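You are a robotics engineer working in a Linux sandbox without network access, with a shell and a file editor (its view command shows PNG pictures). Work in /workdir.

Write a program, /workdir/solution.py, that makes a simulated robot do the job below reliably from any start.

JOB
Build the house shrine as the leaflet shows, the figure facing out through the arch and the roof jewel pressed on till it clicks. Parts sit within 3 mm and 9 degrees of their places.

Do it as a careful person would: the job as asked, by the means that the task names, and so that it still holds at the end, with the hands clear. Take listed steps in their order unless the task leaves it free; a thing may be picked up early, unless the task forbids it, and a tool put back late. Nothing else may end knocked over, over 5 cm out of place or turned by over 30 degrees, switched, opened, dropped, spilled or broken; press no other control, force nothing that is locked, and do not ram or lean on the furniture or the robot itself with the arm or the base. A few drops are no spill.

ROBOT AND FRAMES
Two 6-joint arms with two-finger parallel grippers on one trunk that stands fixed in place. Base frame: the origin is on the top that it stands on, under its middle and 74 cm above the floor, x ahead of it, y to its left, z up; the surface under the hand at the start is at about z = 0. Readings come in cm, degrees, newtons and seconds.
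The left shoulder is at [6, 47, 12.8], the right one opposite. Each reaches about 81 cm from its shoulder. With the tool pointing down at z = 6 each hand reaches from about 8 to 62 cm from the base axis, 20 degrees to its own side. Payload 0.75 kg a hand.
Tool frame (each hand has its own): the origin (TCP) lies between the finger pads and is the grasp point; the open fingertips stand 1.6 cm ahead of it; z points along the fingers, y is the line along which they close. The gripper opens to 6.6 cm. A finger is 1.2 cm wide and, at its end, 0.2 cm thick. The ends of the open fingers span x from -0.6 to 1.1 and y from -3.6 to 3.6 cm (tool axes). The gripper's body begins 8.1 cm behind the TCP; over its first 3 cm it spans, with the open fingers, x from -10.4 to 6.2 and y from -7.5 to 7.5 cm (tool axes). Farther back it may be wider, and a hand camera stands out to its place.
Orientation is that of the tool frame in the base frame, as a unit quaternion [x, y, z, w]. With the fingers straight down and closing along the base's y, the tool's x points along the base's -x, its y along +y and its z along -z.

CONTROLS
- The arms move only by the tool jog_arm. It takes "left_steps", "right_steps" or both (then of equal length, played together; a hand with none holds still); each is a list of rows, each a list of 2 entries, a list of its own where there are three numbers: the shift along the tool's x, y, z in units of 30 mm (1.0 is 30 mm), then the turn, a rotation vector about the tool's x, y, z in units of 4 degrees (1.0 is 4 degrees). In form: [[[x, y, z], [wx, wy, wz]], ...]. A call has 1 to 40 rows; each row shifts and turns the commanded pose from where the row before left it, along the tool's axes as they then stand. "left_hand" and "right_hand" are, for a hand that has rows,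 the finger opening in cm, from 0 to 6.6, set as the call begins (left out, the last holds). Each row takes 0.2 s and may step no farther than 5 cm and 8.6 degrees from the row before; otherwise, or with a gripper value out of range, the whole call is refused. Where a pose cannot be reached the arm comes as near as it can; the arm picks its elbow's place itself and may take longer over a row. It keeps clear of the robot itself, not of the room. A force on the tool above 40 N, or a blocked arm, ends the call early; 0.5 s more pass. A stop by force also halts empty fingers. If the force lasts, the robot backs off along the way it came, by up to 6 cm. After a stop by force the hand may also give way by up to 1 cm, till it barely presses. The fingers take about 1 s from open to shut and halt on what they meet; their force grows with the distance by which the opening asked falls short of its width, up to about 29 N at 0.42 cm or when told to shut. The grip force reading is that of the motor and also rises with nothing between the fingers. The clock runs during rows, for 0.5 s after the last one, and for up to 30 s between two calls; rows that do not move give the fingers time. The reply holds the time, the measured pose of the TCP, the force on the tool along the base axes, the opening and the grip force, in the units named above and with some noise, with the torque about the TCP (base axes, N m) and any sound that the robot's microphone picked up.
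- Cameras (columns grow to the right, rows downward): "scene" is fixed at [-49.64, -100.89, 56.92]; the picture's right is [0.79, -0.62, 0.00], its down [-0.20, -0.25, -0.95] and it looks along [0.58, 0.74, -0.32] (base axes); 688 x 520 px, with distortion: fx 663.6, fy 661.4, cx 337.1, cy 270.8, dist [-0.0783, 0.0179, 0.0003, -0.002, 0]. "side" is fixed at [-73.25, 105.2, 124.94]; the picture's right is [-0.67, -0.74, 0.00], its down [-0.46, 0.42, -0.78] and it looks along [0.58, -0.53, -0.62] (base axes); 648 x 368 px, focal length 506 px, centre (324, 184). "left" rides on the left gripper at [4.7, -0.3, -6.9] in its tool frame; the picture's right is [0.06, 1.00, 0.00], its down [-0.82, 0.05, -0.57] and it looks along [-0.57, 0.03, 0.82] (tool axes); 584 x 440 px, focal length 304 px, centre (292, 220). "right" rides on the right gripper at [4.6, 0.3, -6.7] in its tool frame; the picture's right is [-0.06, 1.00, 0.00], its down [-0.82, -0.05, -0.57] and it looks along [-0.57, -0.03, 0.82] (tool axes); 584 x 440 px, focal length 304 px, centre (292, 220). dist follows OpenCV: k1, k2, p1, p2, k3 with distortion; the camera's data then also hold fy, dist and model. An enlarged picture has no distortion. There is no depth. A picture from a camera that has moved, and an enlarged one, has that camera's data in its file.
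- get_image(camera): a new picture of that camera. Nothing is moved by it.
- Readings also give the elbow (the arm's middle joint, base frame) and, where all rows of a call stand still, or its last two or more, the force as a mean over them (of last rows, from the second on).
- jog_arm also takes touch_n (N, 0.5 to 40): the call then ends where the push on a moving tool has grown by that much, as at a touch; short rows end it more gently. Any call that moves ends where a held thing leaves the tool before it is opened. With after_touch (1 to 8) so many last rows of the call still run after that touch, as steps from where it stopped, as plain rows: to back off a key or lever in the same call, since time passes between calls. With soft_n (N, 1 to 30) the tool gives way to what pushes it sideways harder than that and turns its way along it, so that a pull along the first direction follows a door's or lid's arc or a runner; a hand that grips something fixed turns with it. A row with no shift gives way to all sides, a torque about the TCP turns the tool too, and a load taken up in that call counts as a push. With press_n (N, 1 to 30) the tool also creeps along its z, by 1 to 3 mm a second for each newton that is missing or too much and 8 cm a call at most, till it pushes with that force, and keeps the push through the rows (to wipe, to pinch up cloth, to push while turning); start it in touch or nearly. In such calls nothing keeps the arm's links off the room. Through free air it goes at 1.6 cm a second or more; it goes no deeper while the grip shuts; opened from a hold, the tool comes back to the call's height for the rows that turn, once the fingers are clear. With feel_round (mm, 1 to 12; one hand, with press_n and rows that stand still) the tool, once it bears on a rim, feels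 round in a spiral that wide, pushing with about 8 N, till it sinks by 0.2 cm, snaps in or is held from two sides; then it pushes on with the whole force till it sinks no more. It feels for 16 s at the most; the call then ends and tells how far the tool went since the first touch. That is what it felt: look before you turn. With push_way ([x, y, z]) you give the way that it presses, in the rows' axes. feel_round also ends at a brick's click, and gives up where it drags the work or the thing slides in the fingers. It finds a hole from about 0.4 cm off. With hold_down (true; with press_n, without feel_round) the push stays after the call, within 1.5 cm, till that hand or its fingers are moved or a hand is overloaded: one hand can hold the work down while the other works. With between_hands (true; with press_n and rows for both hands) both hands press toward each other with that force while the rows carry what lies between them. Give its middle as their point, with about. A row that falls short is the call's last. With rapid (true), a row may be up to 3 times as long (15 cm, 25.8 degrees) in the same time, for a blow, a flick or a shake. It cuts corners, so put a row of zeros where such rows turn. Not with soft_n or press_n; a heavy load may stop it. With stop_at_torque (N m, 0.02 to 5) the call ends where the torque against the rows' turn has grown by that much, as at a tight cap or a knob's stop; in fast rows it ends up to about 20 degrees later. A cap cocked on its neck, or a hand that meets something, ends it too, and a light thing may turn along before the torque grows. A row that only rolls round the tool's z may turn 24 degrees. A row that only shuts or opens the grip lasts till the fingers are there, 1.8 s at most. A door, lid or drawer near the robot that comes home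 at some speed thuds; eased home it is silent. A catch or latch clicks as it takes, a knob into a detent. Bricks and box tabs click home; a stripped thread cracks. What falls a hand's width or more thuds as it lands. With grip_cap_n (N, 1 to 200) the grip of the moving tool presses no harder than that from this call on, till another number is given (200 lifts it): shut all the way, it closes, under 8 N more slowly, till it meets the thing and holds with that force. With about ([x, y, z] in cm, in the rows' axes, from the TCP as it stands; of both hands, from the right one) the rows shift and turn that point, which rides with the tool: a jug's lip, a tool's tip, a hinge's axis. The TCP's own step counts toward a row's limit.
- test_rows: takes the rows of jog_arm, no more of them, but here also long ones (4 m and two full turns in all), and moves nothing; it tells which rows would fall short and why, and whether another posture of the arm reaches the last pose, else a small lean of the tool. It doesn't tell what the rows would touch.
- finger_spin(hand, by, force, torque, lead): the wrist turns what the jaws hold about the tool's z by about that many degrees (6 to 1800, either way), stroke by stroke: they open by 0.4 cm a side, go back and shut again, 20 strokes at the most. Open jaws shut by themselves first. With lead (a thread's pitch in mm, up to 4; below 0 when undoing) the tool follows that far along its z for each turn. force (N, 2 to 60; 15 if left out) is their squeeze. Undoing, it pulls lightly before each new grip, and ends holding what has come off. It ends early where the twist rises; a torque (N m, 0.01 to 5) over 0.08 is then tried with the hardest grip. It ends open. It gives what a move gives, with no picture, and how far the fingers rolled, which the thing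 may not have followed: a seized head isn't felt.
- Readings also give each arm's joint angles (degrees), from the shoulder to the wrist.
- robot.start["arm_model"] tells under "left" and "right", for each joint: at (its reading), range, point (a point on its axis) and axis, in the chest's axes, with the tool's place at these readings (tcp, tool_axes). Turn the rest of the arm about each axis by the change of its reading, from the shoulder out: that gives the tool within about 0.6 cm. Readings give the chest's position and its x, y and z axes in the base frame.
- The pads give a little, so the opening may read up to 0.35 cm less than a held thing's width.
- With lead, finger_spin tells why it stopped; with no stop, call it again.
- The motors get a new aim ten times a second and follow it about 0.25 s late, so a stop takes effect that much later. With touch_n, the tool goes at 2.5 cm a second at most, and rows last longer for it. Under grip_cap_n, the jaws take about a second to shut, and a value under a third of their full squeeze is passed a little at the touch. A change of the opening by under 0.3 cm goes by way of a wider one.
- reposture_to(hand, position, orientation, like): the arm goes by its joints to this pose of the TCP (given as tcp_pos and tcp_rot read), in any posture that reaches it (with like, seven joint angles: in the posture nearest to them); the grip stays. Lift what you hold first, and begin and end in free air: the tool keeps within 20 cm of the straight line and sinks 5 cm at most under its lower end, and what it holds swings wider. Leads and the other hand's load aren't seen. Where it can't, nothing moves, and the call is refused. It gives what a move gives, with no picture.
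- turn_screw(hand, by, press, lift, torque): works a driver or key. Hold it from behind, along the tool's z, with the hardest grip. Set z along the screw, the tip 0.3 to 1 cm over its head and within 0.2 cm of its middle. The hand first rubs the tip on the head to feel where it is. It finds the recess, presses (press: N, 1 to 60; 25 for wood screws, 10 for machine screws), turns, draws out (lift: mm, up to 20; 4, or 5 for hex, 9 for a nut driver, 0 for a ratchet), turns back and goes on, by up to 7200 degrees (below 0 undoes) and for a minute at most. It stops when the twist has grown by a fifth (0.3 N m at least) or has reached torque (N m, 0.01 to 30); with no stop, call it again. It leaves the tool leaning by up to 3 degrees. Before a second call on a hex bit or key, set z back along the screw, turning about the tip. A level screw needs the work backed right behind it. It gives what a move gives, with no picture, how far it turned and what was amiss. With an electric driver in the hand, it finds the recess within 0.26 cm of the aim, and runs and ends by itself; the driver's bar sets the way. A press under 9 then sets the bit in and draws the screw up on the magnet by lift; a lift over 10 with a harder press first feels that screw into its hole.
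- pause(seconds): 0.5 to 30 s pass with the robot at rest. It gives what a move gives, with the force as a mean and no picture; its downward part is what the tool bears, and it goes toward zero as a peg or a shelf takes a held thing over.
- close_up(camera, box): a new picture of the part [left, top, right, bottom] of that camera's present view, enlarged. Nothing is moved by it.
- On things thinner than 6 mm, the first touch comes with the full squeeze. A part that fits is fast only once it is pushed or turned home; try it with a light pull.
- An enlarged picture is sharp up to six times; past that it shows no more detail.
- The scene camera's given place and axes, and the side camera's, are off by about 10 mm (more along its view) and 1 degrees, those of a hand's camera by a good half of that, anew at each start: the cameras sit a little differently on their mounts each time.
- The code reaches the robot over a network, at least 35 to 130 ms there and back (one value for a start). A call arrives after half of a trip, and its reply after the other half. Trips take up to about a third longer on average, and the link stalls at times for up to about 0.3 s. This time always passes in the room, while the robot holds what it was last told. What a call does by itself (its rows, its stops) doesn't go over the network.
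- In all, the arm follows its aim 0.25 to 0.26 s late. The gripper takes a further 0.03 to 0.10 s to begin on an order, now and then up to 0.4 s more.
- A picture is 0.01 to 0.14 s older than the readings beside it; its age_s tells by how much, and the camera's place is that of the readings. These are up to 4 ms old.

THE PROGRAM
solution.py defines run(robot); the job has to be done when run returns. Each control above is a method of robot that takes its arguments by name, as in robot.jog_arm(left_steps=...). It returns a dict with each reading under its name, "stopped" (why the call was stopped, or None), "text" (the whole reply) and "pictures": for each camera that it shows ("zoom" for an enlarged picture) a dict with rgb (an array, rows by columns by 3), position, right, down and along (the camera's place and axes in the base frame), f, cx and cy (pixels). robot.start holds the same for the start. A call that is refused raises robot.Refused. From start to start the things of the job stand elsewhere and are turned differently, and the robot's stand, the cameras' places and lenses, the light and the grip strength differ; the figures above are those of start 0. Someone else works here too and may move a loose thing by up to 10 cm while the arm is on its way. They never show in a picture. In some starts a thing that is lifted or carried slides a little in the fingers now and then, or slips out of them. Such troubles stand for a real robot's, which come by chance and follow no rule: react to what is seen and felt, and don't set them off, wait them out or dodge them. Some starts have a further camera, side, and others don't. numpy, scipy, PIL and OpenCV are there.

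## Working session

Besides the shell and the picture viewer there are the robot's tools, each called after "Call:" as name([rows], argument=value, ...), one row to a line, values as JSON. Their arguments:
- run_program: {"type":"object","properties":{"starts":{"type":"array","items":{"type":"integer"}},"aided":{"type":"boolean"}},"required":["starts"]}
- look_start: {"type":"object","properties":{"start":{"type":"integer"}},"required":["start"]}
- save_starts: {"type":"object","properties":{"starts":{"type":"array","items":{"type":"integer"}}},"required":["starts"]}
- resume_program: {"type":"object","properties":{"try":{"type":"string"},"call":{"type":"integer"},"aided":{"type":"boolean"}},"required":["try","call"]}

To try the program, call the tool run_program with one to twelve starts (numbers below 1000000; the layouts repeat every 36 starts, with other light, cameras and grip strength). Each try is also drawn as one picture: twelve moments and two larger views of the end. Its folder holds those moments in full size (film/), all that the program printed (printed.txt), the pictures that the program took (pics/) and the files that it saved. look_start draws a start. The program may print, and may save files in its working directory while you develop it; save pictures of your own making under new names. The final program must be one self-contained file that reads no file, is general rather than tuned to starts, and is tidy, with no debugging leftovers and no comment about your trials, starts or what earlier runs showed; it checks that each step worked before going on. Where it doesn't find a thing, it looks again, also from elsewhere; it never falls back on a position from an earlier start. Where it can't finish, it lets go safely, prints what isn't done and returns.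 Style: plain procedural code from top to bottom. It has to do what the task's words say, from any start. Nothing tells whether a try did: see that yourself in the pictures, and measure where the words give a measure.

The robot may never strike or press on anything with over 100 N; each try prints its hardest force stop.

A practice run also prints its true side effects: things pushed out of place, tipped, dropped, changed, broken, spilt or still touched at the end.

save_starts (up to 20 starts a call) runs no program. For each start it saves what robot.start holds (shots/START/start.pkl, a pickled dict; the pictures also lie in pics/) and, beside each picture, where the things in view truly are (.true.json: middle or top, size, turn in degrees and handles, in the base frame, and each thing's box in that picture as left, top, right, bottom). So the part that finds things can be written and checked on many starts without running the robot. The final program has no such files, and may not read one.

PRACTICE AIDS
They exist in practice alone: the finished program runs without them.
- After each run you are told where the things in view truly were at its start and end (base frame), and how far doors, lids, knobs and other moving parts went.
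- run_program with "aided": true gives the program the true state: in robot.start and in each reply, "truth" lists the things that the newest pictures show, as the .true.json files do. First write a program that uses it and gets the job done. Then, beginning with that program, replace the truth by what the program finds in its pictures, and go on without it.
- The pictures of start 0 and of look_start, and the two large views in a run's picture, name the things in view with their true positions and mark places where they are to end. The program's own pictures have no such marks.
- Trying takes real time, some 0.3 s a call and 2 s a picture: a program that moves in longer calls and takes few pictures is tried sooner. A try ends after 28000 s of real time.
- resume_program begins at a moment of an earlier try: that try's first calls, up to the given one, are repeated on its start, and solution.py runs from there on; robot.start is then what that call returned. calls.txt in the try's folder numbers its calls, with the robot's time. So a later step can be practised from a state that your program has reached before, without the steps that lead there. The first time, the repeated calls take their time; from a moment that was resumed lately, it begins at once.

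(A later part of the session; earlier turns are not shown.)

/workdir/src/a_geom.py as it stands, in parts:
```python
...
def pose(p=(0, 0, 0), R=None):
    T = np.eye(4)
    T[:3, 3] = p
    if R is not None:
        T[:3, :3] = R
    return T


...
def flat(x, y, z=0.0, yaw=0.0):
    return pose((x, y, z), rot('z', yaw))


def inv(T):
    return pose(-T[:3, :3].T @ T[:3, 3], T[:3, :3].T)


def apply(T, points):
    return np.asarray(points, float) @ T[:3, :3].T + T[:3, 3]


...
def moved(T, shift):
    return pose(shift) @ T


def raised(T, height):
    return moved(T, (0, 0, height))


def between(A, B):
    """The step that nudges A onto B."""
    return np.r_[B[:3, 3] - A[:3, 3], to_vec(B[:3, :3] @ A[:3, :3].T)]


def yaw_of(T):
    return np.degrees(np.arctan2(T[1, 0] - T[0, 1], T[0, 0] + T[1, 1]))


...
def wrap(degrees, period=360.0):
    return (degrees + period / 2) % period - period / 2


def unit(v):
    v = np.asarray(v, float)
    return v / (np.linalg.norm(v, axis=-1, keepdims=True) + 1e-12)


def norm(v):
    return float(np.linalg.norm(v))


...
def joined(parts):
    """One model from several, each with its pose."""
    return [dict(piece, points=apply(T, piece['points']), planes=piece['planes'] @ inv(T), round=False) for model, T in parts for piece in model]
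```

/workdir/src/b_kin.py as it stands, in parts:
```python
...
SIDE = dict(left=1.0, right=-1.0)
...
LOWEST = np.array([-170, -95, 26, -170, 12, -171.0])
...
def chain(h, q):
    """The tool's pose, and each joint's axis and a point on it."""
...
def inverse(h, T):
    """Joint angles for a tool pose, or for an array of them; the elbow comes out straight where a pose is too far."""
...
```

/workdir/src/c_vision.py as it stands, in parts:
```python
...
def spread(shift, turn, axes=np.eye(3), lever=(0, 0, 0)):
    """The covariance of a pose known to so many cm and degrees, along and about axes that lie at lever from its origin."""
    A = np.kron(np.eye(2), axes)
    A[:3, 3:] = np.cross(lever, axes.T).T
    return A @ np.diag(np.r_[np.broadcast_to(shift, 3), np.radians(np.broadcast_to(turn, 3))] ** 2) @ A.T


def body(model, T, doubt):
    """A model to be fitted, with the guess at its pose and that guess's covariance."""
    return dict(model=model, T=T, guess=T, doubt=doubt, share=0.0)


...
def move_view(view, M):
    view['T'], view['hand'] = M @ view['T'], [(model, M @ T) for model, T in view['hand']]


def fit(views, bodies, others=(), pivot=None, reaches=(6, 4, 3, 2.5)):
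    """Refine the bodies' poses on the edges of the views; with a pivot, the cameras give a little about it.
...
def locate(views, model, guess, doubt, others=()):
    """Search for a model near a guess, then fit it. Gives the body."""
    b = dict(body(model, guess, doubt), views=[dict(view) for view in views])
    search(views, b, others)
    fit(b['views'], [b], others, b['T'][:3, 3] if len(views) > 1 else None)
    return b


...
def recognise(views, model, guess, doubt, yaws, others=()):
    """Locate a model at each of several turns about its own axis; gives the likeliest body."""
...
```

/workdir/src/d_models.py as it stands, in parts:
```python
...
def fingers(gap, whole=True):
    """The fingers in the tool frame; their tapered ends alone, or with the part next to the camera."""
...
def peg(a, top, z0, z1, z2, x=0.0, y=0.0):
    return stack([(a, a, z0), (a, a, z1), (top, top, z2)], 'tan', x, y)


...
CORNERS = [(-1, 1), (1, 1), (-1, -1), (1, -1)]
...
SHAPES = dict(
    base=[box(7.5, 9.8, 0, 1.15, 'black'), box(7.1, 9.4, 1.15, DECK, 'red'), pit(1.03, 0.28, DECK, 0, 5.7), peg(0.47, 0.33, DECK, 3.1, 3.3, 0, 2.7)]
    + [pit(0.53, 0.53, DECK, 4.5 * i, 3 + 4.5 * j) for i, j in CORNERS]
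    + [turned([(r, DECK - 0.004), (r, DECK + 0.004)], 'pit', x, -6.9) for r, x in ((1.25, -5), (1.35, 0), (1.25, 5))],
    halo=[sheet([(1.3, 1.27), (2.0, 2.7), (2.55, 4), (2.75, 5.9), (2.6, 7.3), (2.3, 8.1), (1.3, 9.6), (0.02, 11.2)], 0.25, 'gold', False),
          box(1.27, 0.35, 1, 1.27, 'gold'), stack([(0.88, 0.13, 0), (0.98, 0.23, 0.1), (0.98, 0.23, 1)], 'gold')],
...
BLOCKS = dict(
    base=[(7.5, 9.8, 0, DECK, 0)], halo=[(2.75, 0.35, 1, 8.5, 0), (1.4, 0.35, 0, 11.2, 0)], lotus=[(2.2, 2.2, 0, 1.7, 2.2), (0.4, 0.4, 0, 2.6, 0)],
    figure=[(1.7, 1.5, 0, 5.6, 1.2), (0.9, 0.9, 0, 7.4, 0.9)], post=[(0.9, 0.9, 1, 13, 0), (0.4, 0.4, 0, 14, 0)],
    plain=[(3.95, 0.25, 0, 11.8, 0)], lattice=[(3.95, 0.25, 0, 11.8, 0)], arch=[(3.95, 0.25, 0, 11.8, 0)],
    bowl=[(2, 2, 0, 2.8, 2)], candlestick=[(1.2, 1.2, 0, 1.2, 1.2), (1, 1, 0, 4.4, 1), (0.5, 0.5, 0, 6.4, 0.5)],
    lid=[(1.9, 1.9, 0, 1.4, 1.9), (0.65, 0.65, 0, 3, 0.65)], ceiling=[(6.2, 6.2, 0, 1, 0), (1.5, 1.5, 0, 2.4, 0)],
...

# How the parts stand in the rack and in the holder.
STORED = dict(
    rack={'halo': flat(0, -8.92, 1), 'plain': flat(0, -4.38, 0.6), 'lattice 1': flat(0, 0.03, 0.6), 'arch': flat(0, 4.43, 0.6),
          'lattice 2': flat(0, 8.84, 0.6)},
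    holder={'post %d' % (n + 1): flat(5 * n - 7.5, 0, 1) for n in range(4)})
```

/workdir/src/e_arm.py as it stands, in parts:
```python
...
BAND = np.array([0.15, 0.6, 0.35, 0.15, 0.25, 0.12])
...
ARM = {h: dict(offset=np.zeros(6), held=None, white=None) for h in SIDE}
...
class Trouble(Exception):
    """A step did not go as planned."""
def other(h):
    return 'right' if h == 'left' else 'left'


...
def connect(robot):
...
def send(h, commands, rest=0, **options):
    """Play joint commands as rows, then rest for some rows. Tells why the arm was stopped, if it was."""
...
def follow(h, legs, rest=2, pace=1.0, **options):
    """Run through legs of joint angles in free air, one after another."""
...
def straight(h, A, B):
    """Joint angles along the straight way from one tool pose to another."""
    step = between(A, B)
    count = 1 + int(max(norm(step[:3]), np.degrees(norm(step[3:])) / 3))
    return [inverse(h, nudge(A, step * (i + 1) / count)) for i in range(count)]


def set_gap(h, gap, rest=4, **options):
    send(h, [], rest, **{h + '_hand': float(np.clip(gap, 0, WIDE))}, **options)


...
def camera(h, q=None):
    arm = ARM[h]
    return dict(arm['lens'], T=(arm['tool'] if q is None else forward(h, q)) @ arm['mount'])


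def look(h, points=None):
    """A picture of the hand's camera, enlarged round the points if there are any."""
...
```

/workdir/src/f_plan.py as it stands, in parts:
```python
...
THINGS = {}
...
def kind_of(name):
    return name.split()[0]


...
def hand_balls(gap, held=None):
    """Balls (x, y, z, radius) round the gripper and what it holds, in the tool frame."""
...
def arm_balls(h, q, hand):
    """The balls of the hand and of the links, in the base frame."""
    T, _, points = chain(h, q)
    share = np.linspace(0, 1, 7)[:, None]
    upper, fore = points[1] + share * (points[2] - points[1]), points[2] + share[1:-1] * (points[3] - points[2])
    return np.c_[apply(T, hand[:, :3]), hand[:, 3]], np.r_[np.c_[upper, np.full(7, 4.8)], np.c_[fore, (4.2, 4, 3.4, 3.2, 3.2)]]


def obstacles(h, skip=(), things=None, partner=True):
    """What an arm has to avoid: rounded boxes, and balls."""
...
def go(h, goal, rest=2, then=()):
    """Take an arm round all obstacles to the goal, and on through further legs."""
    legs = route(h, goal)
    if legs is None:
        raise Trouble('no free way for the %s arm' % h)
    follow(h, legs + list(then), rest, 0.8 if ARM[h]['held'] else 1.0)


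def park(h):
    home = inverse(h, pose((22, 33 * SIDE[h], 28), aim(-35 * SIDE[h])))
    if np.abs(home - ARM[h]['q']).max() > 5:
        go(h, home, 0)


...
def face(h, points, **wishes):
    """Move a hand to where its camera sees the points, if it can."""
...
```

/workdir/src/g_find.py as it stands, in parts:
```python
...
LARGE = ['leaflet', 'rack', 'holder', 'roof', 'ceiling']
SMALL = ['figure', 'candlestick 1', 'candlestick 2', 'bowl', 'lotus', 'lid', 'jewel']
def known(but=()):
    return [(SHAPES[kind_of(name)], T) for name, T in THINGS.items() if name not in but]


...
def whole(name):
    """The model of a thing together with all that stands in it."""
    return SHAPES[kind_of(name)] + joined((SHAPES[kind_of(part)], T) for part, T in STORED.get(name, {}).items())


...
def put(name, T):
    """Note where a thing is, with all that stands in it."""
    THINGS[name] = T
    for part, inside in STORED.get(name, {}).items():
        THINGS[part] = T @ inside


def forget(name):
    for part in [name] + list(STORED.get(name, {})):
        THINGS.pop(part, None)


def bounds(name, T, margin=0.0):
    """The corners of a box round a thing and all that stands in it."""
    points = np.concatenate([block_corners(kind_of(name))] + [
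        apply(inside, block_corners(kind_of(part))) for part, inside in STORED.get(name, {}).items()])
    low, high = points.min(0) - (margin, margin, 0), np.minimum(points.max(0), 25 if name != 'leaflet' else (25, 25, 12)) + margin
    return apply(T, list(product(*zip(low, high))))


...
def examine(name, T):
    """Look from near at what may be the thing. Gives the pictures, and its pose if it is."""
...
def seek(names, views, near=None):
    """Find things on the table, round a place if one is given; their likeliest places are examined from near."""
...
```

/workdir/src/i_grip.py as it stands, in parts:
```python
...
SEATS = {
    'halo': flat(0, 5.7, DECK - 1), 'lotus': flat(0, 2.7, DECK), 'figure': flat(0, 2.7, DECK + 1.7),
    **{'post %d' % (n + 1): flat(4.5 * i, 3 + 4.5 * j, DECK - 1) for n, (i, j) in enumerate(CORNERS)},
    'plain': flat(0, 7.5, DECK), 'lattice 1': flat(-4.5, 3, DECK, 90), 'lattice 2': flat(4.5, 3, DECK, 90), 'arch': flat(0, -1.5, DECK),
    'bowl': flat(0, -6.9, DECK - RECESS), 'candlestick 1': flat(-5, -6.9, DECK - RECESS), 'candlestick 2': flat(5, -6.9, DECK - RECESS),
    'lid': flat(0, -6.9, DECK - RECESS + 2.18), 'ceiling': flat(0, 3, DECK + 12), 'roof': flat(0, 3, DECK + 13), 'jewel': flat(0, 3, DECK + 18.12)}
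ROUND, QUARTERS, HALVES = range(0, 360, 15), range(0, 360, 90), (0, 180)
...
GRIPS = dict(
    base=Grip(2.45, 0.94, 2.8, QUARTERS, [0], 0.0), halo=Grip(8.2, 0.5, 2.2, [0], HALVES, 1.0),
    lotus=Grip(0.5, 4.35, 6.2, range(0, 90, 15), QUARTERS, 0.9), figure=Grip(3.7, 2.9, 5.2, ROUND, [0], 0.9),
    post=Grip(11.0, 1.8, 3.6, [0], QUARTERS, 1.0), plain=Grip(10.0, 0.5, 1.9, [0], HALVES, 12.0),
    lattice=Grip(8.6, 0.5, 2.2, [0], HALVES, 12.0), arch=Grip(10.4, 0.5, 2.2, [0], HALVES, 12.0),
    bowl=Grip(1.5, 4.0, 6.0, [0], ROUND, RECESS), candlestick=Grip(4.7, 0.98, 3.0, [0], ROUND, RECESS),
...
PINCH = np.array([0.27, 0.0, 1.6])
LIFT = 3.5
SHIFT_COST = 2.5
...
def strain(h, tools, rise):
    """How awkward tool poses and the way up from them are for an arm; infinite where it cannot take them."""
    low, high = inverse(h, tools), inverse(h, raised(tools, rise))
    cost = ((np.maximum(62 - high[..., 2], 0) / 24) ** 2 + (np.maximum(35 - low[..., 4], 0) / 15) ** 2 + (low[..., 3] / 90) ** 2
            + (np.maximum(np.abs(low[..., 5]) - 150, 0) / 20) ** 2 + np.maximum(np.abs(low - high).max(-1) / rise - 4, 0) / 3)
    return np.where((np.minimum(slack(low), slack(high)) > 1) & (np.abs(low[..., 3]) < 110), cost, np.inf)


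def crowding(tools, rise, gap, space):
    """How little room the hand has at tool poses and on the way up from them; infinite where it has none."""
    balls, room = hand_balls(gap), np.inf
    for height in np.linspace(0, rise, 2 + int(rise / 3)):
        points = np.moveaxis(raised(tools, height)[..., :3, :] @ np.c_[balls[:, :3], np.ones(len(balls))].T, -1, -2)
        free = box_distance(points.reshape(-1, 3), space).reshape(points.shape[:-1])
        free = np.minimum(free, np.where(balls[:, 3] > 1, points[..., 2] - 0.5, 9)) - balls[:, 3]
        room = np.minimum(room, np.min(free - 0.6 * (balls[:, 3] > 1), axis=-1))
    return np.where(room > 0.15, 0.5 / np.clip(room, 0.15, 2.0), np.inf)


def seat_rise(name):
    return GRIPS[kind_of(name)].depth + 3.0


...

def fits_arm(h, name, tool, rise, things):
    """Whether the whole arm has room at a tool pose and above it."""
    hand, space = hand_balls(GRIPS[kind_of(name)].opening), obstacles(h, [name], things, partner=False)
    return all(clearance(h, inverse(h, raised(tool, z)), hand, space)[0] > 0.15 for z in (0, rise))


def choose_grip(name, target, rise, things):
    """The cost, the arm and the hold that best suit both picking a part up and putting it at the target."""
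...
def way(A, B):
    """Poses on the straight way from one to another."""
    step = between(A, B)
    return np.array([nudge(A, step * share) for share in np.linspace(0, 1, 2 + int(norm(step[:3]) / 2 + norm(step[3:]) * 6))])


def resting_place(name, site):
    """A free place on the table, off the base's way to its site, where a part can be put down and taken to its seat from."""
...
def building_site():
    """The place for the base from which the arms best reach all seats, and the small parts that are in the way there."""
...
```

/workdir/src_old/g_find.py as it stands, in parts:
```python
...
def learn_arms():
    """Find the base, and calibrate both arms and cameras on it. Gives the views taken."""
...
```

```bash
cd /workdir; cat > src/j_handle.py <<'E'


# ---------------------------------------------------------------- fine moves, picking up and putting down

SWING = np.array([0.8, 0.0, 1.2, 0.8, 1.0, 0.8])
DRAG = np.array([0.18, 0.4, 0.5, 0.2, 0.35, 0.25])


def correction(h, goal, point):
    """The joint step that brings a point of the tool to where the goal pose has it, sparing the stiff shoulder; and the miss."""
    tool, axes, points = chain(h, ARM[h]['q'])
    miss = np.r_[apply(goal, point) - apply(tool, point), np.degrees(between(tool, goal)[3:])]
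    weights = np.array([50, 50, 15, 0.7, 0.7, 2.0])
    J = np.vstack([np.radians(np.cross(axes, apply(tool, point) - points).T), axes.T]) * weights[:, None]
    return np.linalg.solve(J.T @ J + np.diag([0.1, 30, 0.1, 0.3, 0.1, 0.1]), J.T @ (miss * weights)), miss


def play(h, commands, rest=2):
    stopped = send(h, commands, rest)
    if stopped:
        raise Trouble('the %s arm was stopped: %s' % (h, stopped))


def settle(h, goal, point, tolerance, bias=None):
    """Come down on a tool pose again and again, each joint's slack taken up the same way, till a point of the tool
    is within tolerance. Gives the bias of the commands that does it."""
    low, high = inverse(h, goal), inverse(h, raised(goal, 2.5))
    back = np.where(high >= low, 1, -1)
    preload, bias = back * np.maximum(SWING - np.abs(high - low), 0), -back * DRAG if bias is None else bias
    for attempt in range(14):
        stroke = [(1.0, 0.8), (2.5, 1), (1.5, 0.6), (0.6, 0), (0, 0)][int(ARM[h]['tool'][2, 3] > goal[2, 3] + 1.2):]
        play(h, [inverse(h, raised(goal, up)) + preload * out + bias for up, out in stroke])
        step, miss = correction(h, goal, point)
        if norm(miss[:2]) < tolerance * max(1, attempt / 5) and abs(miss[2]) < 0.2 + tolerance / 2:
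            break
        bias = bias + step * max(1 - 0.25 * attempt, 0.5)
    return bias


def lower(h, goal, bias, start, end, step=0.1):
    """Go straight down from one height over a tool pose to another. Tells how far over the pose the tool has stopped."""
    heights = np.linspace(start, end, 1 + int(np.ceil(abs(start - end) / step)))[1:]
    play(h, [inverse(h, raised(goal, z)) + bias for z in heights])
    return ARM[h]['tool'][2, 3] - goal[2, 3]


def rise(h, height, pace=0.4):
    """Go straight up, as far as the arm reaches."""
    path = straight(h, ARM[h]['tool'], raised(ARM[h]['tool'], height))
    path = [q for q in path if q[2] > LOWEST[2] - 6]
    if path:
        follow(h, [path], 1, pace)


def owner_of(name):
    return next((owner for owner, parts in STORED.items() if name in parts), name)


def beside(T, but=()):
    """The models and poses of the known things round a place."""
    return known([name for name, P in THINGS.items() if name in but or norm(P[:2, 3] - T[:2, 3]) > 24])


def sight(h, name):
    """Look at a thing from the hand that hovers over it, and note its exact place. Tells whether it is there."""
    owner = owner_of(name)
    family, T = [owner] + list(STORED.get(owner, {})), THINGS[owner]
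    view = look(h, bounds(owner, T, 1.5))
    found = locate([view], whole(owner), T, spread((0.4, 0.4, 0.08), (0.3, 0.3, 1.0 if owner in STORED else 2.5)), beside(T, family))
    there = found['share'] > 0.5 and found['suits'] > 0.2
    if there:
        put(owner, found['T'])
    return there


def find_again(name):
    """Search for a thing that is not where it was."""
    owner = owner_of(name)
    place = THINGS[owner][:3, 3]
    forget(owner)
    seek([owner], [], place)


def grasp(name, target, rise_there):
    """Close a hand on a thing, with a grip that also suits its target. Gives the hand."""
    grip = GRIPS[kind_of(name)]
    for attempt in range(4):
        _, h, hold = choose_grip(name, target, rise_there, THINGS)
        if h is None:
            raise Trouble('no grip on the %s is within reach' % name)
        park(other(h))
        set_gap(h, grip.opening, 3)
        go(h, inverse(h, raised(THINGS[name] @ hold, LIFT)), 3)
        if sight(h, name):
            goal, start = THINGS[name] @ hold, min(BLOCKS[kind_of(name)][-1][3] - grip.tip + 0.4, 2.0)
            bias = settle(h, raised(goal, start), PINCH, 0.1)
            left = lower(h, goal, bias, start, 0, 0.2)
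            if 0.1 < left < 0.6:
                left = lower(h, goal, bias, 0, -left)
            if left < 0.4:
                off = apply(inv(ARM[h]['tool']) @ goal, PINCH) - PINCH
                set_gap(h, 0, 5)
                if abs(ARM[h]['gap'] - grip.width + 0.1) < 0.25 + 0.08 * grip.width:
                    ARM[h]['held'] = (name, pose(off * (1, 0, 1)) @ inv(hold))
                    STORED.get(owner_of(name), {}).pop(name, None)
                    del THINGS[name]
                    return h
                set_gap(h, grip.opening, 5)
            rise(h, LIFT)
        find_again(name)
    raise Trouble('the %s could not be grasped' % name)


def held_pose(h):
    return ARM[h]['tool'] @ ARM[h]['held'][1]


def carry(h, target, rise_there, shift):
    """Take the held part to its target plus a shift, at the handiest of its equivalent turns. Gives the target at that turn."""
    name, inside = ARM[h]['held']
    grip = GRIPS[kind_of(name)]
    targets = np.array([target @ flat(0, 0, 0, turn) for turn in grip.turns])
    tools = targets @ inv(inside)
    cost = strain(h, tools, rise_there) + crowding(tools, rise_there, grip.opening, obstacles(h, partner=False), -0.15)
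    for n in np.argsort(cost)[:np.isfinite(cost).sum()]:
        if fits_arm(h, name, tools[n], rise_there, THINGS, -0.15):
            go(h, inverse(h, moved(tools[n], shift)))
            return targets[n]
    raise Trouble('the place of the %s is out of reach' % name)


def release(h):
    """Take the strain off the held part, let go of it and draw the hand up."""
    arm = ARM[h]
    name, THINGS[arm['held'][0]] = arm['held'][0], held_pose(h)
    send(h, [arm['q'] + np.clip(arm['command'] - arm['q'], -BAND, BAND)], 1)
    arm['held'] = None
    set_gap(h, GRIPS[kind_of(name)].opening, 5)
    rise(h, LIFT)


def put_down(h, place):
    """Stand the held part on the table."""
    name, inside = ARM[h]['held']
    place = carry(h, place, LIFT, (0, 0, 2.5))
    goal = place @ inv(inside)
    bias = settle(h, raised(goal, 0.8), inside[:3, 3], 0.3)
    lower(h, goal, bias, 0.8, -0.25)
    release(h)
    THINGS[name] = flat(*THINGS[name][:2, 3], 0, yaw_of(place))
    if not sight(h, name):
        find_again(name)


def shift_aside(name, site):
    place = resting_place(name, site)
    h = grasp(name, place, LIFT)
    rise(h, LIFT)
    put_down(h, place)


def slide_base(site):
    """Draw the base over the table by its peg."""
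    h = grasp('base', site, LIFT)
    inside = ARM[h]['held'][1]
    start = held_pose(h)
    follow(h, [inverse(h, way(start, flat(*site[:2, 3], start[2, 3], yaw_of(site)))[1:] @ inv(inside))], 2, 0.25)
    release(h)
    found = examine('base', flat(*THINGS.pop('base')[:2, 3], 0, yaw_of(site)))[1]
    if found is None:
        seek(['base'], [], site[:3, 3])
    else:
        put('base', found)


def prepare_site():
    """Bring the base to where both arms can build on it."""
    for attempt in range(3):
        site, blockers = building_site()
        for name in blockers:
            shift_aside(name, site)
        if norm(between(THINGS['base'], site)) < 0.01:
            break
        slide_base(site)
        if norm(between(THINGS['base'], site) * (1, 1, 1, 0, 0, 12)) < 1.5:
            break
E
cat > src/k_build.py <<'E'


# ---------------------------------------------------------------- seating the parts

POSTS = ['post 1', 'post 2', 'post 3', 'post 4']
PANELS = {'plain': POSTS[:2], 'lattice 1': POSTS[::2], 'lattice 2': POSTS[1::2], 'arch': POSTS[2:]}
# The parts that each part stands on or in; the others stand on the base itself.
SUPPORTS = dict(PANELS, figure=['lotus'], lid=['bowl'], ceiling=POSTS, roof=['ceiling'], jewel=['roof'])
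GAP = 0.4  # how far over its seat's mouth a part is lined up


def level(T):
    return flat(T[0, 3], T[1, 3], 0, yaw_of(T))


def nearest_turn(name, T, like):
    """The equivalent of a part's pose that is turned most like another."""
    turns = GRIPS[kind_of(name)].turns
    off = yaw_of(like) - yaw_of(T)
    return T @ flat(0, 0, 0, off if turns == ROUND else off - wrap(off, 360 / len(turns)))


def seat_of(name):
    """Where a part has to go, given how its supports stand."""
    seat, supports = SEATS[name], SUPPORTS.get(name, [])
    if not supports:
        return THINGS['base'] @ seat
    meant, found = [], []
    for support in supports:
        point = seat[:3, 3] + (0, 0, GRIPS[kind_of(name)].depth)
        if len(supports) > 1:
            point[:2] = SEATS[support][:2, 3] + 0.16 * (name in PANELS) * (seat - SEATS[support])[:2, 3]
        meant.append(point)
        found.append(apply(STORED['base'][support] @ inv(SEATS[support]), point))
    meant, found = np.array(meant), np.array(found)
    a, b = ((p - p.mean(0)) @ (1, 1j, 0) for p in (meant, found))
    turn = np.degrees(np.angle(np.vdot(a, b))) if len(supports) > 1 else yaw_of(STORED['base'][supports[0]]) * (0.5 if name == 'figure' else 1)
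    return THINGS['base'] @ moved(seat, np.mean(found - meant, axis=0)) @ flat(0, 0, 0, turn)


def key_points(name, T):
    """The points of a part at a pose, and of its seat, that a camera should see."""
    kind = kind_of(name)
    a, b, _, _, _ = BLOCKS[kind][0]
    ring = np.array([(i * a, j * b, 0) for i, j in CORNERS]) * (0.7 if BLOCKS[kind][0][4] else 1.05)
    top = min(BLOCKS[kind][-1][3], GRIPS[kind].tip)
    mouth = raised(THINGS['base'] @ SEATS[name], GRIPS[kind].depth + 0.1)
    return np.r_[apply(T, ring + (0, 0, 0.5)), apply(T, ring + (0, 0, top)), apply(mouth, ring)]


def observe(h, name, T, moves):
    """Pictures of a part at the shrine: from the hand at it, and from the other hand, which first takes up so many new places."""
    arm, g, points = ARM[h], other(h), key_points(name, T)
    size = norm(np.ptp(points, axis=0))
    frame = np.r_[points + (2.5, 2.5, 1.5), points - (2.5, 2.5, 2.5), points + (2.5, -2.5, 0), points - (2.5, -2.5, 0)]
    views, eyes = [look(h, frame)], [camera(g)['T'][:3, 3]] * (moves == 1)
    if moves < 2:
        views.append(look(g, frame))
    hand, depth = hand_balls(GRIPS[kind_of(name)].opening, arm['held']), T[2, 3] - (THINGS['base'] @ SEATS[name])[2, 3]
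    spare = np.concatenate([np.concatenate(arm_balls(h, inverse(h, raised(arm['tool'], z)), hand)) for z in (-depth, -depth / 2, 3)])
    for _ in range(moves):
        if face(g, points, far=(14 + 0.5 * size, 22 + 0.7 * size), rise=(12, 48), skip=[name], unlike=eyes, spare=spare):
            views.append(look(g, frame))
            eyes.append(views[-1]['T'][:3, 3])
    return views


def gauge(h, name, views, guess, doubt, yaws=(0,)):
    """Measure a part at the shrine together with its supports. Gives its body, or None where the shrine is not as it was."""
    base, kind, supports = THINGS['base'], kind_of(name), SUPPORTS.get(name, [])
    parts = {part: T for part, T in STORED['base'].items() if part != name}
    others = beside(base, ['base', name] + list(parts)) + [(fingers(ARM[h]['gap']), ARM[h]['tool'])]
    pivot, shrine = key_points(name, guess)[-4:].mean(0), shrine_model(parts)
    for view in views:
        found = locate([view], shrine, base, spread(0.3, 0.5, lever=pivot - base[:3, 3]), others + [(SHAPES[kind], guess)])
        view['anchored'] = found['share'] > 0.5
        if view['anchored']:
            move_view(view, base @ inv(found['T']))
    views = [view for view in views if view['anchored'] or view['arm'] == h]
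    if len(views) < 2:
        return None
    part = recognise(views, SHAPES[kind], guess, doubt, yaws, others + [(shrine, base)])
    part['guess'] = part['T']
    bodies = [part, body(shrine_model({p: T for p, T in parts.items() if p not in supports}), base, spread(0.005, 0.02))]
    bodies += [body(SHAPES[kind_of(s)], base @ parts[s], spread(0.05, (0.3, 0.3, 2.0))) for s in supports]
    part['error'] = np.sqrt(np.diag(fit(views, bodies, others, pivot))[:6])
    if part['share'] > 0.45:
        for support, b in zip(supports, bodies[2:]):
            STORED['base'][support] = nearest_turn(support, inv(bodies[1]['T']) @ b['T'], SEATS[support])
        put('base', base)
    return part


def shrine_model(parts):
    return SHAPES['base'] + joined((SHAPES[kind_of(part)], T) for part, T in parts.items())


def measure_held(h, moves, yaws=(0,)):
    """Find how the held part lies in the hand, as the shrine's place counts it."""
    name = ARM[h]['held'][0]
    for attempt in range(3):
        T = held_pose(h)
        doubt = spread(0.25 + 0.15 * attempt, 2.0 + 2 * attempt, lever=apply(ARM[h]['tool'], PINCH) - T[:3, 3])
        part = gauge(h, name, observe(h, name, T, 2 if attempt else moves), T, doubt, yaws)
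        if part and part['share'] > 0.45:
            ARM[h]['held'] = (name, inv(ARM[h]['tool']) @ part['T'])
            return
    raise Trouble('the %s is not seen at the shrine' % name)


def goal_of(h):
    """The tool's pose when the held part sits in its seat."""
    name, inside = ARM[h]['held']
    return nearest_turn(name, seat_of(name), held_pose(h)) @ inv(inside)


def misfit(name, T):
    """How far a part's pose is off its seat: sideways, upward (cm) and turned (degrees)."""
    seat = seat_of(name)
    off = between(seat, nearest_turn(name, T, seat))
    return norm(off[:2]), off[2], np.degrees(norm(off[3:]))


def insert(h, bias):
    """Lower the lined-up part into its seat. Tells whether it went all the way."""
    name, inside = ARM[h]['held']
    goal, depth = goal_of(h), GRIPS[kind_of(name)].depth
    at = depth + GAP
    for end in np.r_[np.linspace(depth - 1, 1, 5)[:5 * (depth > 2)], -0.1]:
        left = lower(h, goal, bias, at, end, 0.1 if at - end < 2 else 0.3) - max(end, 0)
        if 0.15 < left:
            left = lower(h, goal, bias, end, end - min(left, 0.35)) - max(end, 0)
            end -= min(left, 0.35) if end > 0 else 0
        if left > (0.3 if end < 0.5 else 0.5):
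            return False
        if end > 0.5:
            bias = bias + 0.6 * correction(h, raised(goal, ARM[h]['tool'][2, 3] - goal[2, 3]), apply(inside, (0, 0, 8)))[0]
        at = end
    return True


def seat_part(name):
    """Fetch a part and put it in its place on the shrine."""
    kind, seat = kind_of(name), seat_of(name)
    depth = GRIPS[kind].depth
    if name in SMALL and choose_grip(name, seat, seat_rise(name), THINGS)[0] > 7:
        shift_aside(name, THINGS['base'])
    h = grasp(name, seat, seat_rise(name))
    rise(h, LIFT)
    away = unit((seat - THINGS['base'] @ SEATS['halo'])[:3, 3] * (1, 1, 0)) * (kind in ('lotus', 'figure', 'post'))
    carry(h, seat, seat_rise(name), away + (0, 0, depth + 2.2))
    measure_held(h, 2, dict(lotus=(-30, -15, 0, 15, 30), figure=(-20, 0, 20)).get(kind, [0]))
    bias = None
    for attempt in range(10):
        tolerance = 0.035 if name in PANELS else 0.05
        for check in range(3):
            bias = settle(h, raised(goal_of(h), depth + GAP), ARM[h]['held'][1][:3, 3], tolerance, bias)
            measure_held(h, int(attempt > 0 and check == 0))
            side, _, turn = misfit(name, held_pose(h))
            if side < 2 * tolerance and turn < 2.5:
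                break
        if insert(h, bias):
            measure_held(h, 0)
            side, up, turn = misfit(name, held_pose(h))
            if side < 0.25 and up < 0.25 and turn < 6:
                break
        rise(h, goal_of(h)[2, 3] + depth + 1.5 - ARM[h]['tool'][2, 3])
    else:
        raise Trouble('the %s does not go into its seat' % name)
    release(h)
    part = gauge(h, name, observe(h, name, seat_of(name), 0), nearest_turn(name, seat_of(name), THINGS[name]), spread(0.15, 2.0))
    if part is None or part['share'] < 0.45:
        raise Trouble('the %s is not seen in its seat' % name)
    STORED['base'][name] = nearest_turn(name, inv(THINGS['base']) @ part['T'], SEATS[name])
    put('base', THINGS['base'])
    park(other(h))
E
cat > src/l_main.py <<'E'


def run(robot):
    connect(robot)
    views = learn_arms()
    seek(LARGE, views)
    seek(SMALL, views)
    prepare_site()
    for name in SEATS:
        seat_part(name)
    for h in SIDE:
        park(h)
E
python - <<'E'
p='/workdir/src/i_grip.py';s=open(p).read()
s=s.replace("def crowding(tools, rise, gap, space):","def crowding(tools, rise, gap, space, least=0.15):").replace("np.where(room > 0.15, 0.5","np.where(room > least, 0.5")
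s=s.replace("def fits_arm(h, name, tool, rise, things):","def fits_arm(h, name, tool, rise, things, least=0.15):").replace("hand, space)[0] > 0.15 for","hand, space)[0] > least for")
s=s.replace("LIFT = 3.5","LIFT = 4.5")
open(p,'w').write(s)
p='/workdir/src/d_models.py';s=open(p).read()
s=s.replace("for n in range(4)})","for n in range(4)}, base={})").replace("# How the parts stand in the rack and in the holder.","# How the parts stand in the rack, in the holder and on the base.")
open(p,'w').write(s)
E
grep -n "rise" src/f_plan.py src/g_find.py | head
```

```text
src/f_plan.py:170:def vantages(h, points, far=(24, 38), rise=(25, 65), skip=(), unlike=(), spare=None):
src/f_plan.py:177:        back = turn_z(DICE.uniform(-np.pi, np.pi)) @ turn_y(-np.radians(DICE.uniform(*rise)))
src/g_find.py:165:        view = watch(points[::1 + len(points) // 30], False, far=(30, 44), rise=(45, 85), unlike=eyes)
src/g_find.py:174:    for rise in ((50, 75), (30, 55), (30, 70))[:3 if kind == 'figure' else 2]:
src/g_find.py:175:        view = watch(points, far=(18 + 0.5 * size, 30 + 0.6 * size), rise=rise, unlike=[v['T'][:3, 3] for v in views])
```

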